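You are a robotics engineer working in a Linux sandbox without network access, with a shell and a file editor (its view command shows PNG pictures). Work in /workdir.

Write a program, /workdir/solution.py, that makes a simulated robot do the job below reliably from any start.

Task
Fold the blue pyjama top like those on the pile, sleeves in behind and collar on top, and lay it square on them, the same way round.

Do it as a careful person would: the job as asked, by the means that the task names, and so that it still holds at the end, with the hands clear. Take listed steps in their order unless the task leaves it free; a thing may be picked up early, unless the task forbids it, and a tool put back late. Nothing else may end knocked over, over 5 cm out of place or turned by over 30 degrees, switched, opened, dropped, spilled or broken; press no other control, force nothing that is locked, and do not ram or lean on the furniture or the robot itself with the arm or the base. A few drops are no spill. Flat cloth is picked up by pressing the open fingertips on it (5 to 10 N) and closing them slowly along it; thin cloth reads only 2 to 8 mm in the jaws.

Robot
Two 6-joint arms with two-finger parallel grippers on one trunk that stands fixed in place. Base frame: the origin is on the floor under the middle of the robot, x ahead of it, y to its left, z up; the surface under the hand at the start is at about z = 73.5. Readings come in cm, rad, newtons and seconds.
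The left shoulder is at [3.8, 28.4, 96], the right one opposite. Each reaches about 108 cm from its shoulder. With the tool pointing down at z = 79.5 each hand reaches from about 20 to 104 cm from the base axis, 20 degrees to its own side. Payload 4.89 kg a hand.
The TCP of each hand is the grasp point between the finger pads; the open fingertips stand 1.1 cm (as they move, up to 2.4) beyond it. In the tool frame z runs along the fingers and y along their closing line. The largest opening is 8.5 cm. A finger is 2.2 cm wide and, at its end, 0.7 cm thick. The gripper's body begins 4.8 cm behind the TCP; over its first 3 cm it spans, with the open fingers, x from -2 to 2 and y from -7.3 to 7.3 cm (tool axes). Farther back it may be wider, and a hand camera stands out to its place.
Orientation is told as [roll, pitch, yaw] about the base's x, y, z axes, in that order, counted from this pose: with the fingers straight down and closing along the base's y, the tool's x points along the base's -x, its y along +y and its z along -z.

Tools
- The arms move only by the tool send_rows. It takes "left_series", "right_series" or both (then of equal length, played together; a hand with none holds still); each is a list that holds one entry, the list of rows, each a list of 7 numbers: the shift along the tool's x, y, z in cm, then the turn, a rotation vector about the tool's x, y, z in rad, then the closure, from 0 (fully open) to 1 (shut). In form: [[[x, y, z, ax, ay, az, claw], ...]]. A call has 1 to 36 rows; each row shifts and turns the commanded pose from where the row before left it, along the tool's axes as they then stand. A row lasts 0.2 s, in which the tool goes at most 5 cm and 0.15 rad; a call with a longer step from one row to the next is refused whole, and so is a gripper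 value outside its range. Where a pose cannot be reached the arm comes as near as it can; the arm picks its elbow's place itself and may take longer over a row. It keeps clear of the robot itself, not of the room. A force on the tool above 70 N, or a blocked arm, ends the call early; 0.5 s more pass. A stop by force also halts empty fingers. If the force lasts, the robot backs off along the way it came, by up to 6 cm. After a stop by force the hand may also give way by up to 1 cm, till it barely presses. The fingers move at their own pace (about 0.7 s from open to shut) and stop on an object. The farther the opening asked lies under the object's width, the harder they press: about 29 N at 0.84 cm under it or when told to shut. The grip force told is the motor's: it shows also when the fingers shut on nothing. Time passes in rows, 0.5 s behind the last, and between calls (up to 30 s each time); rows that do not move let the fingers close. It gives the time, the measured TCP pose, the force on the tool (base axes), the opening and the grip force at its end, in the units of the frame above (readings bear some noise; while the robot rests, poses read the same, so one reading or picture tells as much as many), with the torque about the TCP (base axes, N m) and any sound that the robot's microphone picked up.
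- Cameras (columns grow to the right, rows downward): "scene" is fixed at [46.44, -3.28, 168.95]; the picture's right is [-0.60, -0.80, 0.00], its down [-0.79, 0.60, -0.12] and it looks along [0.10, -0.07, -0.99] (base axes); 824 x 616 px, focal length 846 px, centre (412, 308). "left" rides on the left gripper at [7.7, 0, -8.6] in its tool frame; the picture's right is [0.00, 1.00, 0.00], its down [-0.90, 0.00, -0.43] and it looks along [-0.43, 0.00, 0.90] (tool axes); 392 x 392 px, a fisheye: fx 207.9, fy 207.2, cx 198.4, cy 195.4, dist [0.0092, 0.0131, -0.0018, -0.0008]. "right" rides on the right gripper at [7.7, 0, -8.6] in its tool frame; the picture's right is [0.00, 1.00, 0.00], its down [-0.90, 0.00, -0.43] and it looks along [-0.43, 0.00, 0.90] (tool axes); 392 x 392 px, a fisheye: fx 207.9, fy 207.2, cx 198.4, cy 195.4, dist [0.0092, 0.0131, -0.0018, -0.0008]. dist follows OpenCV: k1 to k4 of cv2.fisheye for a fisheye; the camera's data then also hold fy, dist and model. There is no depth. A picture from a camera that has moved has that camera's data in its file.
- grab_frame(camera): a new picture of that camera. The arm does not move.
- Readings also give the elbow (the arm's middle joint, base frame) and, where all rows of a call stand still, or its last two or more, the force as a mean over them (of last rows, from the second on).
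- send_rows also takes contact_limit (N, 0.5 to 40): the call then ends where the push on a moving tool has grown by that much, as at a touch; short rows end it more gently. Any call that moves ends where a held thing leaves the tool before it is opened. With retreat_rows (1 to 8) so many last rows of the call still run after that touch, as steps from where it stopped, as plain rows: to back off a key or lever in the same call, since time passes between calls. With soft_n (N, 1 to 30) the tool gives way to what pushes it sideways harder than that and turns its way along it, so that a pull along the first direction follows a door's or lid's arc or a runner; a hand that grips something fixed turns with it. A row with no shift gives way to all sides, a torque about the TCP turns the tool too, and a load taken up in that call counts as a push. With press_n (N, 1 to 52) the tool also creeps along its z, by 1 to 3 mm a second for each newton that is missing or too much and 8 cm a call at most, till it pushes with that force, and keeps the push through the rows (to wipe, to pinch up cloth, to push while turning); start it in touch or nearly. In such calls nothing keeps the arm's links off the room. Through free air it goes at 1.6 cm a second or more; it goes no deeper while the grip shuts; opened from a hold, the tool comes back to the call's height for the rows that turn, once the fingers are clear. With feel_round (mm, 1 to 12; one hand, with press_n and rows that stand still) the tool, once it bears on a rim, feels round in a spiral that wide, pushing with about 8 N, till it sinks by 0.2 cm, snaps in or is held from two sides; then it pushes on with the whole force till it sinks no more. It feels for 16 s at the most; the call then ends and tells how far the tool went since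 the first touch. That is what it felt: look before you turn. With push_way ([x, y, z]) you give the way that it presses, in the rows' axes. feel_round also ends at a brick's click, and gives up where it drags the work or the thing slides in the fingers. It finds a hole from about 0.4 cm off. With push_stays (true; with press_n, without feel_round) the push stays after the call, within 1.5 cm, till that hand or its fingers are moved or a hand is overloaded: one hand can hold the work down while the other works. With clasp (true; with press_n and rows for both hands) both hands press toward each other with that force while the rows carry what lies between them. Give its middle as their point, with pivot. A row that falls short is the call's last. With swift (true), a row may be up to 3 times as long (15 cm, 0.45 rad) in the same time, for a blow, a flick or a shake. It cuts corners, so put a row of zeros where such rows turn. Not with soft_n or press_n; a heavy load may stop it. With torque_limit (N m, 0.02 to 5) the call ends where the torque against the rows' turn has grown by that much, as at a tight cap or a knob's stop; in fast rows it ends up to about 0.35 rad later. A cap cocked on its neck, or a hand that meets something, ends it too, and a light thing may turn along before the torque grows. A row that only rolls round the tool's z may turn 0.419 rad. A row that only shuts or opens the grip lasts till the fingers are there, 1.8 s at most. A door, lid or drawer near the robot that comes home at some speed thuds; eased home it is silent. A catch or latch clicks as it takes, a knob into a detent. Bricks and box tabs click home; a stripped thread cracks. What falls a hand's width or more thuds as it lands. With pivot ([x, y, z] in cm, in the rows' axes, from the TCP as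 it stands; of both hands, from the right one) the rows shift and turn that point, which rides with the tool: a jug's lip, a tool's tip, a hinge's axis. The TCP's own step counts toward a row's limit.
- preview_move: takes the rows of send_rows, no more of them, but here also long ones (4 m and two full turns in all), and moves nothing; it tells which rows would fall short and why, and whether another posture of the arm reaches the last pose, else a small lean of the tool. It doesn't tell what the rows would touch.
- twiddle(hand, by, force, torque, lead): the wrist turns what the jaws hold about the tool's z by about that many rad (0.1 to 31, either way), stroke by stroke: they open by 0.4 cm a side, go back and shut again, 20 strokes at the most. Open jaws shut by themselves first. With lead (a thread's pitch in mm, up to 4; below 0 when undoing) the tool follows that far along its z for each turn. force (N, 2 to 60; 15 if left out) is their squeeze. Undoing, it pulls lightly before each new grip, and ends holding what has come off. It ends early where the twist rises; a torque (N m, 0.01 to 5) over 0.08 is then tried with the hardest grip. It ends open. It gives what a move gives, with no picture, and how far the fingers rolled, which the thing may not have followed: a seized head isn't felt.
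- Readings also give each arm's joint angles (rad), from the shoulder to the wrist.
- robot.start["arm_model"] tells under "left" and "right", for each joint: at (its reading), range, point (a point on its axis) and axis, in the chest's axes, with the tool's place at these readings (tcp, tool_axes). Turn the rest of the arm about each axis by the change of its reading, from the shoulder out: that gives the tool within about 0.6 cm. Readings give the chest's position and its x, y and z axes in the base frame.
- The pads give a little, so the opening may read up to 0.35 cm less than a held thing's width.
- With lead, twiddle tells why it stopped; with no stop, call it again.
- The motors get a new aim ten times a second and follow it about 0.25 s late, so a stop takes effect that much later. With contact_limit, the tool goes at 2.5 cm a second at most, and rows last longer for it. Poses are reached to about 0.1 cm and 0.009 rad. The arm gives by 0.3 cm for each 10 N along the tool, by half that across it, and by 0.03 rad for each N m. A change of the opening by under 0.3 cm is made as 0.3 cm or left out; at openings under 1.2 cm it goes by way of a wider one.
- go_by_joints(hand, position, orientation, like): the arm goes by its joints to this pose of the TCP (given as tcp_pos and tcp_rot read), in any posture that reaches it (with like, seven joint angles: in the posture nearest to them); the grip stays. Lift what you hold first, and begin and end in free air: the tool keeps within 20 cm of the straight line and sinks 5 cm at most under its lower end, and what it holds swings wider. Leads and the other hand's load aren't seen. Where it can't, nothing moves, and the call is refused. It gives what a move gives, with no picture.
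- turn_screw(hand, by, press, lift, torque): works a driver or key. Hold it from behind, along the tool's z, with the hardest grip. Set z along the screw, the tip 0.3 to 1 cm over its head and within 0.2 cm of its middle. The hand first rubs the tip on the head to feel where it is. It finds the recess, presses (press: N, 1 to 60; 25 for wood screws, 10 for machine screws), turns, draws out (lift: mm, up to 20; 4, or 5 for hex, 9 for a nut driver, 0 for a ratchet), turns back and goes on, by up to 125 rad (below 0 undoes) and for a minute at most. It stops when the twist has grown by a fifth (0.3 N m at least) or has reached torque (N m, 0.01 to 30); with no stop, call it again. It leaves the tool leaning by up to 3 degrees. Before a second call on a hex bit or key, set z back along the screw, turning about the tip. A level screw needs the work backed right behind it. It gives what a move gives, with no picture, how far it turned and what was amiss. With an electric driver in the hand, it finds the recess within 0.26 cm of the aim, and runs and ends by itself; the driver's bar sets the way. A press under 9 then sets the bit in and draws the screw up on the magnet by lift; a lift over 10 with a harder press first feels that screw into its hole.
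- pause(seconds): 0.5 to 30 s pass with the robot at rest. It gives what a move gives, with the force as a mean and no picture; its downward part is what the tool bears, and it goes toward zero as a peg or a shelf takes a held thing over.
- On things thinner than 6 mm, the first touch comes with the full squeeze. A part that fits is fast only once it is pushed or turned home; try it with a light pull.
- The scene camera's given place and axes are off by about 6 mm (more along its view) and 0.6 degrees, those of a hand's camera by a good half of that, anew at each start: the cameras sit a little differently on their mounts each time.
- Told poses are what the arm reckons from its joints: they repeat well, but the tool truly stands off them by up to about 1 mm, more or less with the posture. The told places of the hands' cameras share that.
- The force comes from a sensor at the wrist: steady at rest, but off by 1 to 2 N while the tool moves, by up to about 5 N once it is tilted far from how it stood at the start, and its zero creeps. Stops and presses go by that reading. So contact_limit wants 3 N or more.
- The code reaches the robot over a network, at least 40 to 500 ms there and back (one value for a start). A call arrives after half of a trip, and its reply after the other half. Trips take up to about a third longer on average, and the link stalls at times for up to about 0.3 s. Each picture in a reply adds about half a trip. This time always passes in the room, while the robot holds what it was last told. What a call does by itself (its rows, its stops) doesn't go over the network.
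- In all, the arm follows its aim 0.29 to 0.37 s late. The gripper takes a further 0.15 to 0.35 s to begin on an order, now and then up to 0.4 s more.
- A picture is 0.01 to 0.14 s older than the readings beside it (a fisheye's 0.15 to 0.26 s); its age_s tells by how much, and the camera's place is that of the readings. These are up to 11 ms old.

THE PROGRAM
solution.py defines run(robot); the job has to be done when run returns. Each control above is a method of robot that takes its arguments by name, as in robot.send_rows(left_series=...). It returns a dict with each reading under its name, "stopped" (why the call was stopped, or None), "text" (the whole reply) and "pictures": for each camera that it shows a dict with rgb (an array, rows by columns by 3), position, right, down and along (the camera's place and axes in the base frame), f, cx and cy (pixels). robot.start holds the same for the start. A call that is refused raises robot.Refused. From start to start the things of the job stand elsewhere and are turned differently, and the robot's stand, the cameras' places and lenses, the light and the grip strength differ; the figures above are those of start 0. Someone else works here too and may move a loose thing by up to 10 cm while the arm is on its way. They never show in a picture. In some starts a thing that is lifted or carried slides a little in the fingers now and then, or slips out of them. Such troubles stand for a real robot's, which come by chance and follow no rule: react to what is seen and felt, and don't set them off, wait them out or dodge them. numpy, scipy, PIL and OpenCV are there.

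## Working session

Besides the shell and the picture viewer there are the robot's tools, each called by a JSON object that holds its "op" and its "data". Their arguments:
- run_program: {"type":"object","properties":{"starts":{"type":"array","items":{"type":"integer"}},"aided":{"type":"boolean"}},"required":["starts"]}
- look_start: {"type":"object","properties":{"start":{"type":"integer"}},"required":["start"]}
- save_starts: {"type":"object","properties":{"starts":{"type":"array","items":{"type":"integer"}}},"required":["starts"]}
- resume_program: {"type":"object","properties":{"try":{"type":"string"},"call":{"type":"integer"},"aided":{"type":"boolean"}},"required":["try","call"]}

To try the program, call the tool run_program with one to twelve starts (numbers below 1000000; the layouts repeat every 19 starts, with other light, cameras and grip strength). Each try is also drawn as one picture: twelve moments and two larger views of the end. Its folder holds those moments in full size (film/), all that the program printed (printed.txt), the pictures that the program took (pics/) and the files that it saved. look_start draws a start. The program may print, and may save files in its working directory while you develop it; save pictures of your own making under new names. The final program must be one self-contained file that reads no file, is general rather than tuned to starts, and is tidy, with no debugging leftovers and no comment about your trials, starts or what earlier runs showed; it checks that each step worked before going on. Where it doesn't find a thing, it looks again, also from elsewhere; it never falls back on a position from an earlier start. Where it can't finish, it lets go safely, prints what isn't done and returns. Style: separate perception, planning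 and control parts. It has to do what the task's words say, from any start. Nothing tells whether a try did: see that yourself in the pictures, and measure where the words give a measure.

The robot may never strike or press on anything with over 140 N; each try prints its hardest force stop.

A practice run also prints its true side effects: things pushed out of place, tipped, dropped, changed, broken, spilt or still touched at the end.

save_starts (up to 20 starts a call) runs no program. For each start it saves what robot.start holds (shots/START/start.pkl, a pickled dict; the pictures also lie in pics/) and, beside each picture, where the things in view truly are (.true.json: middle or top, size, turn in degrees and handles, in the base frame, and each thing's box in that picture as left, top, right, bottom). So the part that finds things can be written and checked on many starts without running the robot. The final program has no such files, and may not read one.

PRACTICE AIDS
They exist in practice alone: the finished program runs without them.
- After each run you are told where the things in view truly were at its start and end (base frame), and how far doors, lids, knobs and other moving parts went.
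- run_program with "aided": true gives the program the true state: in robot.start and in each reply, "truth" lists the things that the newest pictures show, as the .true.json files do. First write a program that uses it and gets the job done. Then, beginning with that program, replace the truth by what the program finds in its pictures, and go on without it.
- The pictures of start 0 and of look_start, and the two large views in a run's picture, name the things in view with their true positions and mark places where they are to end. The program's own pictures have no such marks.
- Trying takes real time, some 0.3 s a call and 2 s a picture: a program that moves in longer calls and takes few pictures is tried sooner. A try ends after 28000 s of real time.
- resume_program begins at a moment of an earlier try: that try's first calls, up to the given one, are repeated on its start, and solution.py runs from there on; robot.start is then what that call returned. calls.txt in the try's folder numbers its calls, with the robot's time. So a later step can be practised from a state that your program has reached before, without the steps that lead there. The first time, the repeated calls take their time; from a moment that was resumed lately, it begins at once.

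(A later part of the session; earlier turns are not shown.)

```bash
cd /workdir; cut -c1-230 runs/028_start194/log.txt | grep -v "^PLAN" | head -150
```

```text
  mv t=2.3 w=3 n=7  | l [ 49.97   4.98 121.52  -0.     0.    -0.  ] g8.52 F[0.1, -0.6, -0.3] | r [ 50.04 -57.94 121.49  -0.    -0.     0.  ] g8.52 F[0.1, 0.1, -0.4] 
  mv t=8.4 w=15 n=12  | l [ 37.9   39.98 113.46  -0.     0.    -0.  ] g8.52 F[0.5, -0.8, 0.2] | r [ 50.33 -79.74 104.53  -0.    -0.     0.  ] g8.52 F[-0.2, 0.1, -0.2] 
  mv t=11.8 w=21 n=8  | l [ 38.03  40.01 113.57   0.01   0.    -0.  ] g8.52 F[0.2, -0.6, 0.4] | r [ 60.74 -67.83 102.48   0.     0.32   0.38] g8.52 F[-0.1, -1.1, -0.8] 
  mv t=16.1 w=27 n=12  | l [ 37.99  40.08 113.49   0.     0.     0.  ] g8.52 F[0.1, 0.0, 0.1] | r [ 40.31 -92.03 102.6    0.    -0.32  -0.38] g8.52 F[-0.1, 0.9, 0.8] 
  mv t=21.9 w=34 n=19  | l [ 38.01  39.93 113.49   0.     0.     0.  ] g8.52 F[0.0, -0.1, 0.0] | r [ 47.27 -77.73 104.45  -1.9   -0.01   0.01] g8.52 F[-0.2, -0.6, 0.2] 
  mv t=29.3 w=44 n=28  | l [ 38.01  39.93 113.49   0.     0.     0.  ] g8.52 F[-0.1, -0.4, -0.2] | r [ 45.95 -82.12 104.46   1.3    0.     0.  ] g8.52 F[0.1, 0.4, -0.4] 
MOUNT 4 [-0.08 -0.17 -0.05  0.21 -0.02 -0.1  -0.96] 77.14
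  mv t=34.1 w=52 n=14  | l [ 38.04  40.03 113.49   0.     0.     0.  ] g8.52 F[0.1, -0.4, -0.1] | r [ 50.23 -79.92 104.55   0.     0.    -0.  ] g8.52 F[-0.1, -0.6, -0.5] 
PILE [ 46.56 -79.79] 30.0 22.8 x 18.9 top 77.9 [([46.7, -79.8, 76.6], -60.0), ([46.3, -79.9, 74.5], -62.0)]
  mv t=39.5 w=58 n=18  | l [ 38.03  40.   113.51   0.     0.     0.  ] g8.52 F[0.4, -0.5, -0.2] | r [ 70.39 -19.82 109.57   0.     0.    -0.  ] g8.52 F[-0.3, -0.2, 0.1] 
SITE [ 23.2 -16. ] 0.0 table [24.2 93.6 17.6] [(array([ 64.53, -18.95]), array([93.23, 16.46]))]
  mv t=44.9 w=67 n=9  | l [ 37.93  40.02 113.49   0.     0.     0.  ] g8.52 F[0.1, -0.4, -0.2] | r [ 50.53 -21.1  113.52   0.     0.    -0.  ] g8.52 F[0.4, -0.1, -0.1] 
VIEW 1 area 280 [ 45.38 -20.7 ] [([[47.3, -25.1, 73.8], [47.2, -20.9, 73.6], [52.1, -14.7, 73.6], [36.2, -24.6, 73.6]], [43.5, -15.7, 74.2], 85.2)]
  mv t=51.9 w=77 n=19  | l [ 51.28 -12.95  83.31  -1.95   0.11   0.28] g3.6 F[-0.3, -0.6, 1.3] | r [ 38.   -27.16  83.22   0.65  -0.12  -0.08] g3.64 F[-0.6, 0.2, 0.2] 
  mv t=56.6 w=93 n=3 {'contact_limit': 10.0} | l [ 51.37 -12.84  76.33  -1.95   0.11   0.28] g3.6 F[-0.1, -0.6, 2.4] | r [ 38.09 -27.12  76.18   0.65  -0.12  -0.09] g3.64 F[0.1, 0.4, 1.4] 
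  mv t=58.2 w=107 n=3 {'press_n': 7.0} | l [ 51.38 -12.93  76.23  -1.95   0.11   0.28] g3.6 F[-0.4, 0.5, 7.5] | r [ 38.11 -27.11  76.14   0.65  -0.12  -0.09] g3.64 F[-0.4, -0.3, 7.0] 
  mv t=61.5 w=155 n=2 {'press_n': 7.0} | l [ 51.4  -12.95  76.36  -1.95   0.11   0.28] g0.36 F[-0.4, -0.6, 6.9] | r [ 38.16 -27.09  76.22   0.65  -0.11  -0.09] g0.4 F[-1.9, 0.3, 11.5] 
  mv t=64.7 w=221 n=11  | l [ 24.28 -17.94 111.65  -1.57   0.    -0.  ] g0.36 F[0.4, -0.5, 0.0] | r [ 23.97 -38.01 111.62   1.57   0.5   -0.  ] g0.4 F[-0.3, 0.5, -0.9] 
  mv t=66.2 w=242 n=2  | l [ 24.24 -16.14 111.68  -1.57   0.    -0.  ] g0.36 F[0.2, -0.8, -0.2] | r [ 23.93 -39.87 111.7    1.57   0.75   0.  ] g0.4 F[-0.5, -0.2, -1.1] 
  mv t=67.4 w=257 n=1  | l [ 24.34 -14.4  111.6   -1.57   0.    -0.  ] g0.36 F[0.3, -0.7, -0.2] | r [ 23.87 -41.73 111.63   1.57   0.75  -0.  ] g0.4 F[-0.5, -0.1, -1.1] 
  mv t=68.6 w=271 n=1  | l [ 24.32 -12.62 111.66  -1.57   0.    -0.  ] g0.36 F[0.2, -0.9, -0.3] | r [ 23.83 -43.51 111.62   1.57   0.75  -0.  ] g0.4 F[-0.3, 0.0, -1.2] 
  mv t=69.9 w=283 n=1  | l [ 24.33 -10.76 111.63  -1.57   0.    -0.  ] g0.36 F[0.6, -0.8, -0.3] | r [ 23.84 -45.25 111.59   1.57   0.75  -0.  ] g0.4 F[-0.5, -0.2, -0.7] 
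  mv t=71.1 w=297 n=1  | l [ 24.42  -9.48 111.62  -1.57   0.    -0.  ] g0.36 F[0.1, -0.6, 0.0] | r [ 23.84 -46.52 111.6    1.57   0.75  -0.  ] g0.4 F[-0.2, 0.2, -1.2] 
  mv t=72.3 w=312 n=1  | l [ 24.42  -8.22 111.67  -1.57   0.    -0.  ] g0.36 F[0.8, -1.3, -0.5] | r [ 23.85 -47.86 111.6    1.57   0.75  -0.01] g0.4 F[-0.7, 0.5, -0.9] 
  mv t=73.6 w=327 n=1  | l [ 24.39  -6.87 111.65  -1.57   0.    -0.  ] g0.36 F[0.1, -2.9, -0.4] | r [ 23.75 -49.1  111.58   1.57   0.75  -0.01] g0.4 F[-0.6, 2.1, -1.0] 
  mv t=77.4 w=389 n=14  | l [59.3  -6.76 76.91 -1.57 -0.    0.  ] g0.36 F[-0.7, -2.5, 2.3] | r [ 59.25 -49.07  76.7    1.58   0.01  -0.  ] g0.4 F[-0.9, 2.0, 0.8] 
  mv t=79.5 w=416 n=2  | l [59.93 -6.75 76.81 -1.57  0.    0.  ] g1.76 F[-0.2, -1.0, 0.6] | r [ 59.87 -49.1   76.72   1.57   0.     0.01] g1.8 F[-0.2, -0.1, -0.1] 
  mv t=80.9 w=430 n=2  | l [60.92 -6.76 80.37 -1.57 -0.    0.  ] g1.76 F[0.1, -0.5, 0.0] | r [ 60.86 -49.12  80.15   1.57   0.01  -0.  ] g1.8 F[-0.4, 0.2, -0.1] 
  mv t=85.6 w=440 n=18  | l [ 37.81  39.78 113.6    0.    -0.    -0.  ] g8.48 F[0.6, -0.6, 0.1] | r [ 48.93 -28.09 113.53   0.     0.    -0.01] g8.48 F[0.0, 0.1, -0.4] 
VIEW 2 area 913 [ 48.88 -26.52] [([[34.1, -39.3, 73.7], [37.5, -13.3, 73.7], [59.1, -7.5, 74.2], [57.5, -49.8, 73.7]], [48.5, -26.2, 74.1], 76.5)]
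FLAT [ 34.   -25.86] -0.01 L 28.4 w 31.2 flat 0.522 marks 2 [25.49 21.39] [ 26.93 -24.81]
  mv t=92.7 w=451 n=17  | l [ 36.81 -14.06  82.98   1.5   -0.    -0.  ] g3.2 F[0.3, -0.7, 0.6] | r [ 35.07 -38.15  83.26   1.5    0.18   0.18] g3.2 F[-0.1, -0.4, -0.3] 
  mv t=97.3 w=466 n=4 {'contact_limit': 10.0} | l [ 36.81 -14.16  76.26   1.5   -0.01   0.01] g3.24 F[0.1, 0.0, 4.9] | r [ 35.08 -37.98  76.28   1.5    0.01   0.15] g3.2 F[-0.2, -0.2, 0.3] 
  mv t=99.0 w=483 n=3 {'press_n': 7.0} | l [ 36.83 -14.16  76.23   1.5   -0.01   0.01] g3.24 F[0.3, 0.7, 7.0] | r [ 35.11 -38.    76.12   1.5    0.     0.15] g3.24 F[0.9, -0.3, 8.1] 
  mv t=105.2 w=554 n=2 {'press_n': 7.0} | l [ 36.81 -14.17  76.33   1.5   -0.     0.01] g0.28 F[1.1, -1.6, 5.5] | r [ 35.12 -38.    76.24   1.5    0.01   0.15] g0.52 F[1.0, -0.6, 7.3] 
  mv t=112.8 w=658 n=33  | l [ 25.47 -14.67  76.67   1.57  -0.25  -0.  ] g0.24 F[1.3, -1.3, 0.4] | r [ 27.03 -40.78  76.59   1.58   0.43   0.25] g0.28 F[0.6, 0.3, -0.4] 
  mv t=114.2 w=679 n=2  | l [ 24.86 -14.68  76.68   1.57  -0.25  -0.  ] g1.84 F[1.2, -0.4, 0.3] | r [ 26.42 -40.7   76.63   1.58   0.43   0.26] g1.76 F[1.4, -1.0, 3.6] 
  mv t=115.7 w=700 n=2  | l [ 23.06 -14.65  80.09   1.57  -0.25  -0.  ] g1.84 F[0.4, -0.2, -0.5] | r [ 26.85 -39.74  79.66   1.58   0.43   0.25] g1.8 F[-0.1, -0.6, -0.9] 
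  mv t=120.3 w=705 n=18  | l [ 38.05  39.94 113.34  -0.     0.    -0.  ] g8.52 F[0.1, -0.5, 0.0] | r [ 50.13 -28.06 113.4   -0.     0.    -0.  ] g8.52 F[-0.3, -0.1, -0.3] 
VIEW 3 area 1348 [ 44.92 -27.1 ] [([[24.8, -41.8, 75.1], [24.6, -13.9, 73.7], [54.3, -7.7, 74.1], [53.0, -44.3, 73.6]], [65.8, -27.1, 73.7], 76.2)]
FLAT [ 24.35 -27.75] 0.02 L 42.2 w 31.7 flat 0.934 marks 0 [31.23 21.81] [ 35.14 -18.06]
PEEL -1
  mv t=125.8 w=714 n=16  | l [ 38.06  40.06 113.48  -0.     0.     0.  ] g8.52 F[0.1, -0.5, -0.1] | r [ 62.28 -41.2   83.21  -1.55   0.09   0.01] g3.2 F[0.2, -0.2, -0.2] 
  mv t=130.4 w=731 n=3 {'contact_limit': 10.0} | r [ 62.26 -41.14  76.21  -1.56   0.09  -0.  ] g3.2 F[-0.1, -0.6, -0.1] 
  mv t=132.1 w=749 n=3 {'press_n': 7.0} | r [ 62.34 -41.15  75.98  -1.56   0.08  -0.  ] g3.28 F[-0.1, 0.4, 8.0] 
  mv t=133.5 w=763 n=2 {'press_n': 7.0} | r [ 60.8  -41.16  76.08  -1.56   0.08  -0.  ] g0.24 F[2.3, -0.5, 7.6] 
  mv t=135.7 w=785 n=6  | r [ 60.13 -34.05  77.06  -1.55   0.01   0.  ] g0.24 F[-0.3, -0.2, 0.4] 
  mv t=137.8 w=805 n=2  | r [ 60.14 -33.46  77.04  -1.55   0.     0.  ] g1.84 F[-0.1, 0.1, 0.4] 
  mv t=139.3 w=819 n=2  | r [ 60.12 -32.47  80.57  -1.55   0.01   0.  ] g1.84 F[0.1, 0.2, -0.2] 
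  mv t=144.4 w=827 n=18  | l [ 27.33 -12.72  82.96   0.02  -0.     0.08] g3.16 F[0.0, -0.4, 0.4] | r [55.54 -6.41 83.23  0.02 -0.    0.09] g3.24 F[-0.3, -0.3, -0.3] 
  mv t=149.0 w=847 n=3 {'contact_limit': 10.0} | l [ 27.14 -12.78  76.22   0.02  -0.     0.09] g3.16 F[0.7, -0.8, 1.0] | r [55.49 -6.39 76.22  0.02 -0.    0.09] g3.24 F[0.3, -0.5, 0.7] 
  mv t=152.2 w=890 n=3 {'press_n': 7.0} | l [ 27.14 -12.84  76.02   0.02  -0.     0.09] g3.2 F[-0.7, 0.6, 10.7] | r [55.55 -6.4  76.09  0.02 -0.    0.09] g3.12 F[-0.5, 0.0, 7.2] 
  mv t=154.3 w=927 n=2 {'press_n': 7.0} | l [ 27.23 -14.45  76.1    0.02  -0.     0.1 ] g0.24 F[0.7, 0.7, 6.8] | r [55.59 -7.93 76.19  0.02 -0.01  0.09] g0.32 F[-1.0, 0.5, 8.9] 
  mv t=156.2 w=965 n=4  | l [27.46 -2.26 76.7   0.02  0.    0.24] g0.24 F[0.3, -1.4, 0.9] | r [56.01  3.48 76.59  0.02  0.01  0.25] g0.28 F[-0.1, -0.2, -0.2] 
  mv t=158.3 w=996 n=2  | l [27.49 -1.68 76.73  0.02 -0.    0.24] g1.84 F[0.2, -1.2, 0.8] | r [56.05  4.04 76.59  0.02  0.01  0.25] g1.76 F[-0.1, -0.8, -0.6] 
  mv t=159.7 w=1010 n=2  | l [27.48  0.15 80.01  0.02  0.    0.25] g1.84 F[0.6, -1.1, 0.4] | r [56.05  5.98 79.97  0.02  0.01  0.25] g1.76 F[0.4, -0.7, -0.5] 
  mv t=164.0 w=1015 n=16  | l [ 37.96  39.94 113.68   0.     0.    -0.  ] g8.52 F[0.2, -0.8, -0.4] | r [ 48.92 -15.89 113.57  -0.    -0.     0.  ] g8.52 F[0.2, 0.5, -0.7] 
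VIEW 4 area 1441 [ 45.57 -18.09] [([[24.5, -31.6, 74.4], [24.6, -1.7, 73.7], [55.2, 2.9, 74.1], [56.7, -41.8, 74.7]], [66.1, -18.4, 73.7], 75.8)]
FLAT [ 24.42 -17.57] -0.01 L 42.5 w 32.0 flat 0.953 marks 0 [31.57 21.86] [ 31.81 -24.94]
  mv t=170.5 w=1025 n=21  | l [ 28.07 -32.6   83.27  -0.01   0.3   -0.09] g3.2 F[0.1, -0.6, -0.2] | r [ 56.66 -42.04  83.17  -0.     0.15  -0.09] g3.16 F[0.0, -0.1, 0.0] 
  mv t=175.1 w=1042 n=3 {'contact_limit': 10.0} | l [ 28.   -32.59  76.24  -0.01   0.3   -0.09] g3.2 F[-0.2, -0.5, 1.5] | r [ 56.7  -41.97  76.3   -0.01   0.15  -0.09] g3.16 F[-0.5, 0.2, -0.1] 
  mv t=176.7 w=1064 n=3 {'press_n': 7.0} | l [ 27.99 -32.6   76.21  -0.01   0.3   -0.09] g3.2 F[1.2, -0.3, 5.8] | r [ 56.68 -41.97  76.13  -0.01   0.15  -0.09] g3.2 F[0.1, -0.4, 9.0] 
  mv t=178.8 w=1095 n=2 {'press_n': 7.0} | l [ 27.99 -31.01  76.22  -0.01   0.3   -0.09] g0.24 F[0.0, -2.7, 6.3] | r [ 56.72 -40.44  76.17  -0.01   0.14  -0.1 ] g0.28 F[-0.5, -1.4, 7.5] 
  mv t=182.2 w=1155 n=12  | l [ 27.31 -20.62  76.66  -0.01  -0.     0.5 ] g0.24 F[0.2, -1.1, 2.2] | r [ 56.45 -13.58  76.51  -0.     0.     0.6 ] g0.28 F[0.5, -0.7, -0.2] 
  mv t=184.3 w=1189 n=2  | l [ 27.35 -20.07  76.66  -0.01  -0.     0.5 ] g1.84 F[0.6, -1.7, 1.8] | r [ 56.47 -13.01  76.55  -0.01   0.01   0.6 ] g1.76 F[0.6, -2.0, 1.0] 
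  mv t=185.9 w=1214 n=3  | l [ 27.29 -17.37  79.71  -0.01  -0.     0.5 ] g1.84 F[-0.1, -1.6, 1.7] | r [56.46 -9.94 79.39 -0.01  0.01  0.6 ] g1.8 F[0.6, -0.9, -0.3] 
  mv t=190.9 w=1221 n=19  | l [ 38.26  39.98 113.53  -0.     0.     0.  ] g8.48 F[0.0, -1.1, -0.1] | r [ 50.38 -18.01 113.53   0.    -0.     0.  ] g8.52 F[0.1, 0.0, -0.9] 
VIEW 5 area 1098 [ 45.26 -13.68] [([[24.1, -21.4, 74.5], [24.7, -1.5, 73.7], [55.3, 2.9, 74.2], [56.8, -12.7, 74.9]], [66.1, -18.1, 73.7], 75.8)]
SIDE -1 [-8.95 -9.07 -9.   -9.12 -9.05 -8.97 -8.69 -8.82 -8.74 -8.67]
  mv t=196.7 w=1231 n=15  | l [27.81 -2.43 83.03 -0.02 -0.    0.08] g3.2 F[0.5, -0.6, 0.3] | r [56.07  3.35 83.21 -0.02  0.01  0.09] g3.2 F[-0.3, -0.1, 0.1] 
  mv t=201.4 w=1250 n=3 {'contact_limit': 10.0} | l [27.7  -2.43 76.21 -0.02  0.    0.09] g3.2 F[0.3, -0.8, 0.6] | r [56.08  3.35 76.13 -0.03  0.    0.09] g3.2 F[-0.1, 0.2, -0.4] 
  mv t=203.0 w=1278 n=3 {'press_n': 7.0} | l [27.69 -2.47 75.99 -0.02 -0.    0.09] g3.24 F[-0.9, 0.6, 11.1] | r [56.1   3.35 76.   -0.03 -0.    0.08] g3.24 F[-1.9, 0.1, 8.2] 
  mv t=205.1 w=1318 n=2 {'press_n': 7.0} | l [27.71 -4.09 76.08 -0.02  0.    0.1 ] g0.24 F[0.6, 1.1, 6.5] | r [56.16  1.81 76.16 -0.03 -0.    0.08] g0.4 F[-0.1, 2.4, 7.8] 
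  mv t=207.9 w=1386 n=9  | l [ 27.46 -15.08  76.65  -0.01   0.    -0.5 ] g0.24 F[0.2, 0.0, -1.3] | r [ 55.62 -19.92  76.63  -0.02   0.    -0.49] g0.4 F[-0.4, 0.9, 0.9] 
  mv t=210.1 w=1431 n=2  | l [ 27.46 -15.71  76.68  -0.01   0.    -0.5 ] g1.84 F[0.2, 0.1, -1.1] | r [ 55.6  -20.52  76.64  -0.02   0.    -0.49] g1.8 F[-0.1, 0.9, 1.9] 
  mv t=211.7 w=1453 n=3  | l [ 27.5  -18.31  79.7   -0.01   0.    -0.5 ] g1.84 F[0.1, 0.2, -1.5] | r [ 55.66 -23.19  79.69  -0.02   0.    -0.49] g1.8 F[-0.3, 0.7, 0.2] 
  mv t=216.6 w=1462 n=19  | l [ 37.9   39.92 113.47   0.    -0.    -0.  ] g8.52 F[0.6, -1.0, -0.4] | r [ 49.93 -13.64 113.44   0.    -0.     0.  ] g8.52 F[0.2, -0.1, -0.6] 
VIEW 6 area 789 [ 44.74 -18.24] [([[24.0, -21.7, 74.5], [25.6, -14.4, 75.6], [55.0, -20.9, 75.3], [56.8, -13.7, 74.7]], [66.0, -19.2, 73.7], 76.8)]
SIDE 1 [8.93 9.28 9.44 9.39 9.34 9.49 9.45 9.4  9.55 9.3 ]
CRAMP 1.8 [ 66.85 -18.83]
  mv t=222.0 w=1472 n=16  | l [ 29.63 -10.69  83.44  -1.6    0.01   0.15] g1.56 F[0.4, -0.8, 0.8] | r [ 29.38 -24.13  83.2    1.55   0.01   0.15] g1.52 F[-0.1, -0.4, -0.4] 
  mv t=226.7 w=1502 n=3 {'contact_limit': 10.0} | l [ 29.77 -10.61  76.41  -1.6    0.     0.15] g1.56 F[-0.5, -0.5, 6.1] | r [ 29.48 -24.22  76.43   1.54   0.01   0.15] g1.52 F[-0.2, -0.5, 5.3] 
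  mv t=228.3 w=1533 n=3 {'press_n': 7.0} | l [ 29.77 -10.63  76.39  -1.6    0.     0.15] g1.56 F[-0.7, 0.2, 8.1] | r [ 29.48 -24.22  76.41   1.54   0.01   0.15] g1.52 F[-0.8, -0.9, 7.4] 
  mv t=230.6 w=1565 n=6 {'press_n': 7.0} | l [ 27.51 -10.56  76.4   -1.6   -0.     0.15] g1.56 F[2.4, -0.8, 7.7] | r [ 27.19 -24.09  76.4    1.54   0.     0.15] g1.52 F[2.2, -0.6, 8.9] 
  mv t=231.8 w=1581 n=1  | l [ 27.4  -10.51  80.1   -1.6    0.     0.15] g1.56 F[0.4, -0.8, 0.2] | r [ 27.02 -24.14  80.16   1.54   0.01   0.15] g1.52 F[0.0, 0.2, -0.6] 
  mv t=236.2 w=1590 n=17  | l [ 37.95  40.01 113.5    0.     0.     0.  ] g8.52 F[0.8, -0.6, 0.1] | r [ 49.46 -18.09 113.54   0.    -0.     0.  ] g8.52 F[0.1, 0.2, -0.8] 
VIEW 7 area 783 [ 42.94 -17.99] [([[21.9, -21.4, 73.0], [23.0, -14.2, 75.4], [53.0, -20.6, 75.3], [54.7, -13.4, 74.7]], [64.1, -19.0, 73.7], 76.8)]
STRIP [ 22.17 -17.59] -0.02 L 43.0 w 18.4
INSET 0.0 drawn 10.7
  mv t=243.2 w=1602 n=17  | l [ 61.03 -11.29  83.5   -1.59   0.09   0.  ] g4.12 F[0.5, -1.1, 0.1] | r [ 61.2  -25.48  83.33   1.55   0.09  -0.  ] g4.16 F[-0.2, -0.1, -0.6] 
  mv t=247.9 w=1615 n=3 {'contact_limit': 10.0} | l [ 61.22 -11.12  76.33  -1.59   0.09  -0.  ] g4.12 F[0.0, -0.9, 0.6] | r [ 61.2  -25.57  76.44   1.55   0.09  -0.  ] g4.16 F[-0.2, -0.1, -0.1] 
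  mv t=250.8 w=1648 n=3 {'press_n': 7.0} | l [ 61.19 -11.13  76.13  -1.59   0.08   0.  ] g4.16 F[-1.0, 0.5, 8.6] | r [ 61.27 -25.52  75.96   1.55   0.08   0.  ] g4.2 F[0.2, -0.5, 8.6] 
  mv t=253.9 w=1706 n=2 {'press_n': 7.0} | l [ 59.12 -11.12  76.26  -1.59   0.09   0.  ] g0.72 F[-1.6, -0.7, 8.8] | r [ 59.14 -25.49  76.28   1.55   0.09   0.  ] g0.68 F[-1.7, -0.2, 11.7] 
  mv t=258.9 w=1792 n=20  | l [ 32.36 -10.4   77.36  -1.6   -0.7    0.01] g0.64 F[0.3, -2.8, 1.8] | r [ 32.95 -25.33  77.38   1.56  -0.19   0.17] g0.56 F[0.5, 2.0, 2.1] 
  mv t=261.0 w=1828 n=2  | l [ 31.78 -10.41  77.31  -1.59  -0.7    0.01] g1.84 F[0.9, -1.0, 0.9] | r [ 32.35 -25.4   77.26   1.56  -0.18   0.17] g1.8 F[0.7, 0.1, 0.1] 
  mv t=262.6 w=1852 n=3  | l [ 28.56 -10.26  79.96  -1.59  -0.7    0.01] g1.84 F[0.9, -0.8, 0.3] | r [ 30.74 -24.71  80.77   1.56  -0.19   0.17] g1.76 F[-0.1, -0.6, -0.6] 
  mv t=267.3 w=1865 n=18  | l [ 37.79  40.1  113.35  -0.     0.     0.  ] g8.52 F[0.5, -1.1, -0.2] | r [ 37.87 -17.7  103.44  -0.     0.01   0.  ] g8.52 F[-0.3, 0.0, -0.8] 
VIEW 8 area 437 [ 40.17 -17.88] [([[35.0, -21.4, 74.4], [35.9, -14.9, 74.4], [38.1, -20.8, 74.3], [36.7, -13.2, 75.0]], [28.4, -18.6, 73.7], 76.6)]
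PACKET [ 51.79 -17.81] 3.14 L 24.6 w 18.6 marks [11.57  0.35] []
  mv t=272.8 w=1874 n=18  | l [ 38.18  39.94 113.51   0.01  -0.     0.  ] g8.52 F[0.0, -0.6, -0.1] | r [ 50.21 -79.72 104.56  -0.    -0.01  -0.  ] g8.52 F[-0.5, 0.1, -0.1] 
PILE [ 46.6  -79.73] 29.9 22.8 x 18.9 top 77.9 [([46.7, -79.8, 76.6], -60.0), ([46.3, -79.9, 74.5], -62.0)]
TOW cost 5.28 n 94 [ 0.01  0.17  0.59  1.95  5.41 14.16 35.09 53.32] lever 31.6 trim -0.3
  mv t=279.0 w=1882 n=19  | l [ 38.02  39.96 113.52  -0.    -0.    -0.01] g8.52 F[0.3, -0.6, -0.1] | r [ 50.32 -10.82  83.42  -0.97   0.09  -0.12] g4.52 F[-0.5, 0.3, -0.6] 
  mv t=283.6 w=1904 n=3 {'contact_limit': 10.0} | r [ 50.46 -10.83  76.64  -0.98   0.09  -0.12] g4.52 F[0.0, 0.3, 1.6] 
  mv t=285.3 w=1928 n=3 {'press_n': 7.0} | r [ 50.4  -10.82  76.48  -0.98   0.09  -0.12] g4.56 F[0.3, -0.2, 4.7] 
  mv t=288.5 w=1976 n=2 {'press_n': 7.0} | r [ 50.45 -10.83  76.7   -0.98   0.08  -0.12] g0.72 F[-2.1, -1.0, 7.7] 
  mv t=296.4 w=2103 n=34  | r [ 48.63 -77.4   89.64  -3.57  -0.28  -0.53] g0.64 F[-0.3, 1.0, -0.5] 
INJECT ('stack', 1, 'right', 0.85) [ 48.63 -77.4   89.64  -3.57  -0.28  -0.53   0.  ]
  mv t=298.4 w=2129 n=3  | r [ 48.65 -77.37  89.64  -3.58  -0.28  -0.53] g2.52 F[-0.7, 1.3, 0.1] 
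  mv t=299.6 w=2130 n=1  | r [ 48.67 -77.37  92.13  -3.58  -0.28  -0.53] g2.52 F[0.0, 0.7, 0.0] 
  mv t=301.8 w=2133 n=4  | r [ 48.67 -77.35  92.14  -3.58  -0.28  -0.53] g0.0 F[0.0, 0.3, -0.1] 
  mv t=303.9 w=2135 n=2  | r [ 48.31 -78.06  92.12  -3.58  -0.28  -0.53] g2.4 F[-0.7, 0.5, 0.3] 
  mv t=305.6 w=2137 n=3  | r [ 46.92 -80.7   95.06  -3.58  -0.28  -0.53] g2.4 F[-0.4, 0.7, 0.6] 
  mv t=312.8 w=2144 n=31  | l [ 38.02  39.97 113.52  -0.     0.     0.  ] g8.52 F[0.2, -0.3, -0.5] | r [ 43.54 -17.84 103.52  -0.     0.    -0.  ] g8.32 F[0.0, -0.6, -1.1] 
  mv t=316.0 w=2148 n=7  | l [ 37.94  40.   113.54  -0.     0.     0.  ] g8.52 F[0.3, -0.6, -0.4] | r [ 53.04 -14.97 105.43   0.    -0.    -0.  ] g8.32 F[-0.7, -0.2, -0.9] 
  mv t=320.4 w=2155 n=12  | l [ 38.04  39.98 113.53  -0.     0.     0.  ] g8.52 F[0.1, -0.7, -0.2] | r [ 53.39 -50.06 107.64  -0.    -0.     0.  ] g8.36 F[-0.1, -0.3, -0.8] 
  mv t=323.8 w=2160 n=8  | l [ 38.03  39.96 113.47  -0.    -0.    -0.01] g8.52 F[0.2, -0.6, -0.2] | r [ 59.22 -66.36 109.51   0.     0.01   0.  ] g8.36 F[-0.2, -0.1, -0.9] 
  mv t=329.8 w=2168 n=20  | l [ 38.03  39.98 113.48   0.01   0.     0.  ] g8.52 F[0.3, -0.7, 0.1] | r [ 53.21   9.94 109.45  -0.     0.    -0.  ] g8.36 F[-0.5, -0.3, -0.4] 
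  mv t=336.2 w=2177 n=23  | l [ 38.03  39.98 113.48  -0.     0.     0.  ] g8.52 F[0.1, -0.8, 0.0] | r [ 53.85 -79.92 109.74  -0.    -0.     0.  ] g8.36 F[-0.4, -0.1, -0.5] 
  mv t=339.2 w=2182 n=5  | l [ 37.96  39.99 113.48  -0.     0.     0.  ] g8.52 F[0.3, -1.0, 0.1] | r [ 53.56 -79.96 109.54  -0.    -0.     0.  ] g8.32 F[0.0, 0.1, -0.8] 
Starting over: the loose top is not to be seen.
  mv t=344.7 w=2189 n=18  | l [ 37.96  39.99 113.48  -0.     0.     0.  ] g8.52 F[0.1, -1.0, 0.3] | r [ 44.77 -18.02 113.48  -0.    -0.     0.  ] g8.32 F[0.2, -0.6, -0.7] 
  mv t=348.0 w=2194 n=7  | l [ 37.99  39.95 113.5    0.     0.     0.  ] g8.52 F[0.6, -0.5, -0.3] | r [ 54.22 -14.92 115.5    0.    -0.    -0.  ] g8.32 F[-0.2, -0.6, -0.4] 
  mv t=352.4 w=2200 n=12  | l [ 38.    40.03 113.51   0.    -0.01  -0.01] g8.52 F[0.1, -0.4, -0.1] | r [ 54.6  -50.02 117.6    0.     0.     0.01] g8.36 F[-0.1, 0.4, -1.0] 
  mv t=355.8 w=2204 n=8  | l [ 38.    40.04 113.51  -0.     0.     0.  ] g8.52 F[0.3, -0.4, -0.5] | r [ 60.83 -66.69 119.43   0.     0.    -0.01] g8.32 F[-0.1, -0.2, -0.3] 
VIEW 9 area 186 [ 54.7  -66.42] [([[54.8, -64.5, 74.5], [56.6, -70.3, 75.1], [52.6, -66.2, 75.4], [57.5, -71.6, 77.3]], [61.3, -65.2, 73.7], 81.0)]
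  mv t=369.4 w=2227 n=13  | l [ 37.99  40.04 113.51  -0.     0.     0.  ] g8.52 F[0.0, -0.2, 0.1] | r [ 41.06 -68.41  83.23  -1.07  -0.07   0.13] g3.6 F[-0.1, -0.2, 0.0] 
  mv t=374.1 w=2259 n=3 {'contact_limit': 10.0} | r [ 41.21 -68.32  76.43  -1.08  -0.07   0.14] g3.64 F[0.3, -0.2, 5.3] 
  mv t=375.7 w=2284 n=3 {'press_n': 7.0} | r [ 41.16 -68.31  76.39  -1.08  -0.08   0.14] g3.64 F[1.2, -0.2, 6.7] 
  mv t=381.9 w=2408 n=2 {'press_n': 7.0} | r [ 41.14 -68.22  76.5   -1.08  -0.08   0.14] g0.76 F[-0.4, 1.2, 7.4] 
  mv t=389.2 w=2535 n=30  | r [44.12 -9.97 78.11 -1.08  0.   -0.01] g0.68 F[-0.1, -0.1, -0.5] 
  mv t=391.2 w=2574 n=2  | r [44.21 -9.4  78.12 -1.08  0.   -0.01] g1.76 F[-0.2, -0.1, -0.6] 
  mv t=392.7 w=2592 n=2  | r [44.03 -8.38 81.57 -1.08  0.   -0.01] g1.76 F[-0.5, 0.4, -0.9] 
  mv t=396.6 w=2598 n=14  | l [ 37.97  40.02 113.53   0.     0.     0.  ] g8.52 F[0.2, -0.3, -0.1] | r [ 49.27 -27.89 113.49   0.     0.01   0.  ] g8.52 F[-0.1, 0.1, -0.7] 
VIEW 10 area 384 [ 47.36 -22.79] [([[40.3, -25.5, 73.8], [51.7, -37.3, 73.7], [46.4, -36.1, 73.6], [48.4, -24.5, 76.0]], [43.9, -27.3, 75.2], 78.5)]
  mv t=402.5 w=2607 n=16  | l [ 43.44 -10.1   83.1   -0.39  -0.28   0.11] g3.64 F[0.3, -0.8, 0.8] | r [ 54.01 -34.71  83.34  -0.71   0.23  -0.2 ] g3.64 F[-0.5, 0.0, -0.8] 
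  mv t=407.2 w=2651 n=3 {'contact_limit': 10.0} | l [ 43.24 -10.25  76.47  -0.39  -0.28   0.12] g3.68 F[0.3, -0.2, 6.3] | r [ 53.8  -34.74  76.27  -0.71   0.23  -0.19] g3.64 F[-0.1, 0.5, 1.0] 
  mv t=408.8 w=2681 n=3 {'press_n': 7.0} | l [ 43.25 -10.2   76.44  -0.39  -0.28   0.12] g3.68 F[-0.2, -1.1, 7.1] | r [ 53.78 -34.67  76.19  -0.71   0.22  -0.19] g3.68 F[0.3, -0.4, 7.9] 
  mv t=412.1 w=2766 n=2 {'press_n': 7.0} | l [ 43.26 -10.21  76.63  -0.39  -0.28   0.12] g0.8 F[1.4, -0.1, 7.2] | r [ 53.78 -34.64  76.31  -0.71   0.22  -0.19] g0.4 F[-0.4, 0.7, 10.0] 
  mv t=415.5 w=2825 n=12  | l [ 24.23 -15.3  111.57  -1.57   0.    -0.01] g0.72 F[0.6, -0.9, -0.6] | r [ 24.18 -40.84 111.57  -1.57   0.5   -0.  ] g0.32 F[-0.2, 0.2, -1.6] 
  mv t=417.0 w=2842 n=2  | l [ 24.26 -13.58 111.55  -1.57   0.    -0.  ] g0.72 F[-0.2, -3.4, 0.0] | r [ 24.25 -42.58 111.65  -1.57   0.75  -0.  ] g0.32 F[-0.3, 2.5, -1.7] 
  mv t=420.8 w=2902 n=14  | l [ 59.15 -13.45  76.97  -1.57   0.     0.  ] g0.76 F[-1.2, -2.7, 5.5] | r [ 59.08 -42.53  76.54  -1.57   0.01  -0.  ] g0.32 F[-0.9, 2.0, 1.0] 
  mv t=422.3 w=2929 n=2  | l [ 59.81 -13.34  76.77  -1.57  -0.    -0.  ] g1.88 F[-0.6, -2.0, 1.7] | r [ 59.7  -42.57  76.52  -1.57   0.01  -0.  ] g1.8 F[-0.6, 1.6, -0.4] 
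  mv t=423.7 w=2952 n=2  | l [ 60.79 -13.41  80.14  -1.57  -0.     0.  ] g1.84 F[0.1, -0.6, -0.3] | r [ 60.67 -42.51  80.02  -1.57   0.01  -0.  ] g1.8 F[-0.2, -0.1, -1.0] 
  mv t=428.6 w=2960 n=19  | l [ 38.03  39.92 113.55  -0.    -0.    -0.  ] g8.52 F[0.5, -0.9, -0.2] | r [ 48.9  -27.97 113.47   0.     0.     0.  ] g8.52 F[-0.2, 0.0, -1.2] 
VIEW 11 area 748 [ 50.78 -23.5 ] [([[44.4, -19.1, 75.3], [57.3, -43.8, 73.7], [36.9, -35.4, 74.0], [46.8, -20.9, 74.0]], [41.1, -10.8, 73.8], 77.7)]
  mv t=434.6 w=2969 n=16  | l [44.67 -6.38 83.31 -0.86 -0.19  0.23] g3.64 F[0.3, -1.1, 1.0] | r [ 60.63 -42.6   83.3   -1.09   0.13  -0.27] g3.64 F[-0.1, 0.3, -0.7] 
  mv t=439.3 w=2988 n=3 {'contact_limit': 10.0} | l [44.67 -6.3  76.33 -0.86 -0.19  0.23] g3.64 F[0.4, -0.5, 1.0] | r [ 60.56 -42.6   76.31  -1.1    0.13  -0.26] g3.64 F[-0.7, 0.3, -0.4] 
  mv t=440.9 w=3007 n=3 {'press_n': 7.0} | l [44.74 -6.42 76.18 -0.86 -0.2   0.23] g3.64 F[-0.5, 0.1, 7.6] | r [ 60.56 -42.55  76.13  -1.1    0.13  -0.26] g3.68 F[-0.3, -1.7, 8.7] 
  mv t=447.1 w=3097 n=2 {'press_n': 7.0} | l [44.77 -6.41 76.3  -0.86 -0.2   0.23] g0.4 F[-0.5, -0.1, 9.1] | r [ 60.54 -42.57  76.27  -1.1    0.13  -0.26] g0.44 F[0.3, 0.2, 6.1] 
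```

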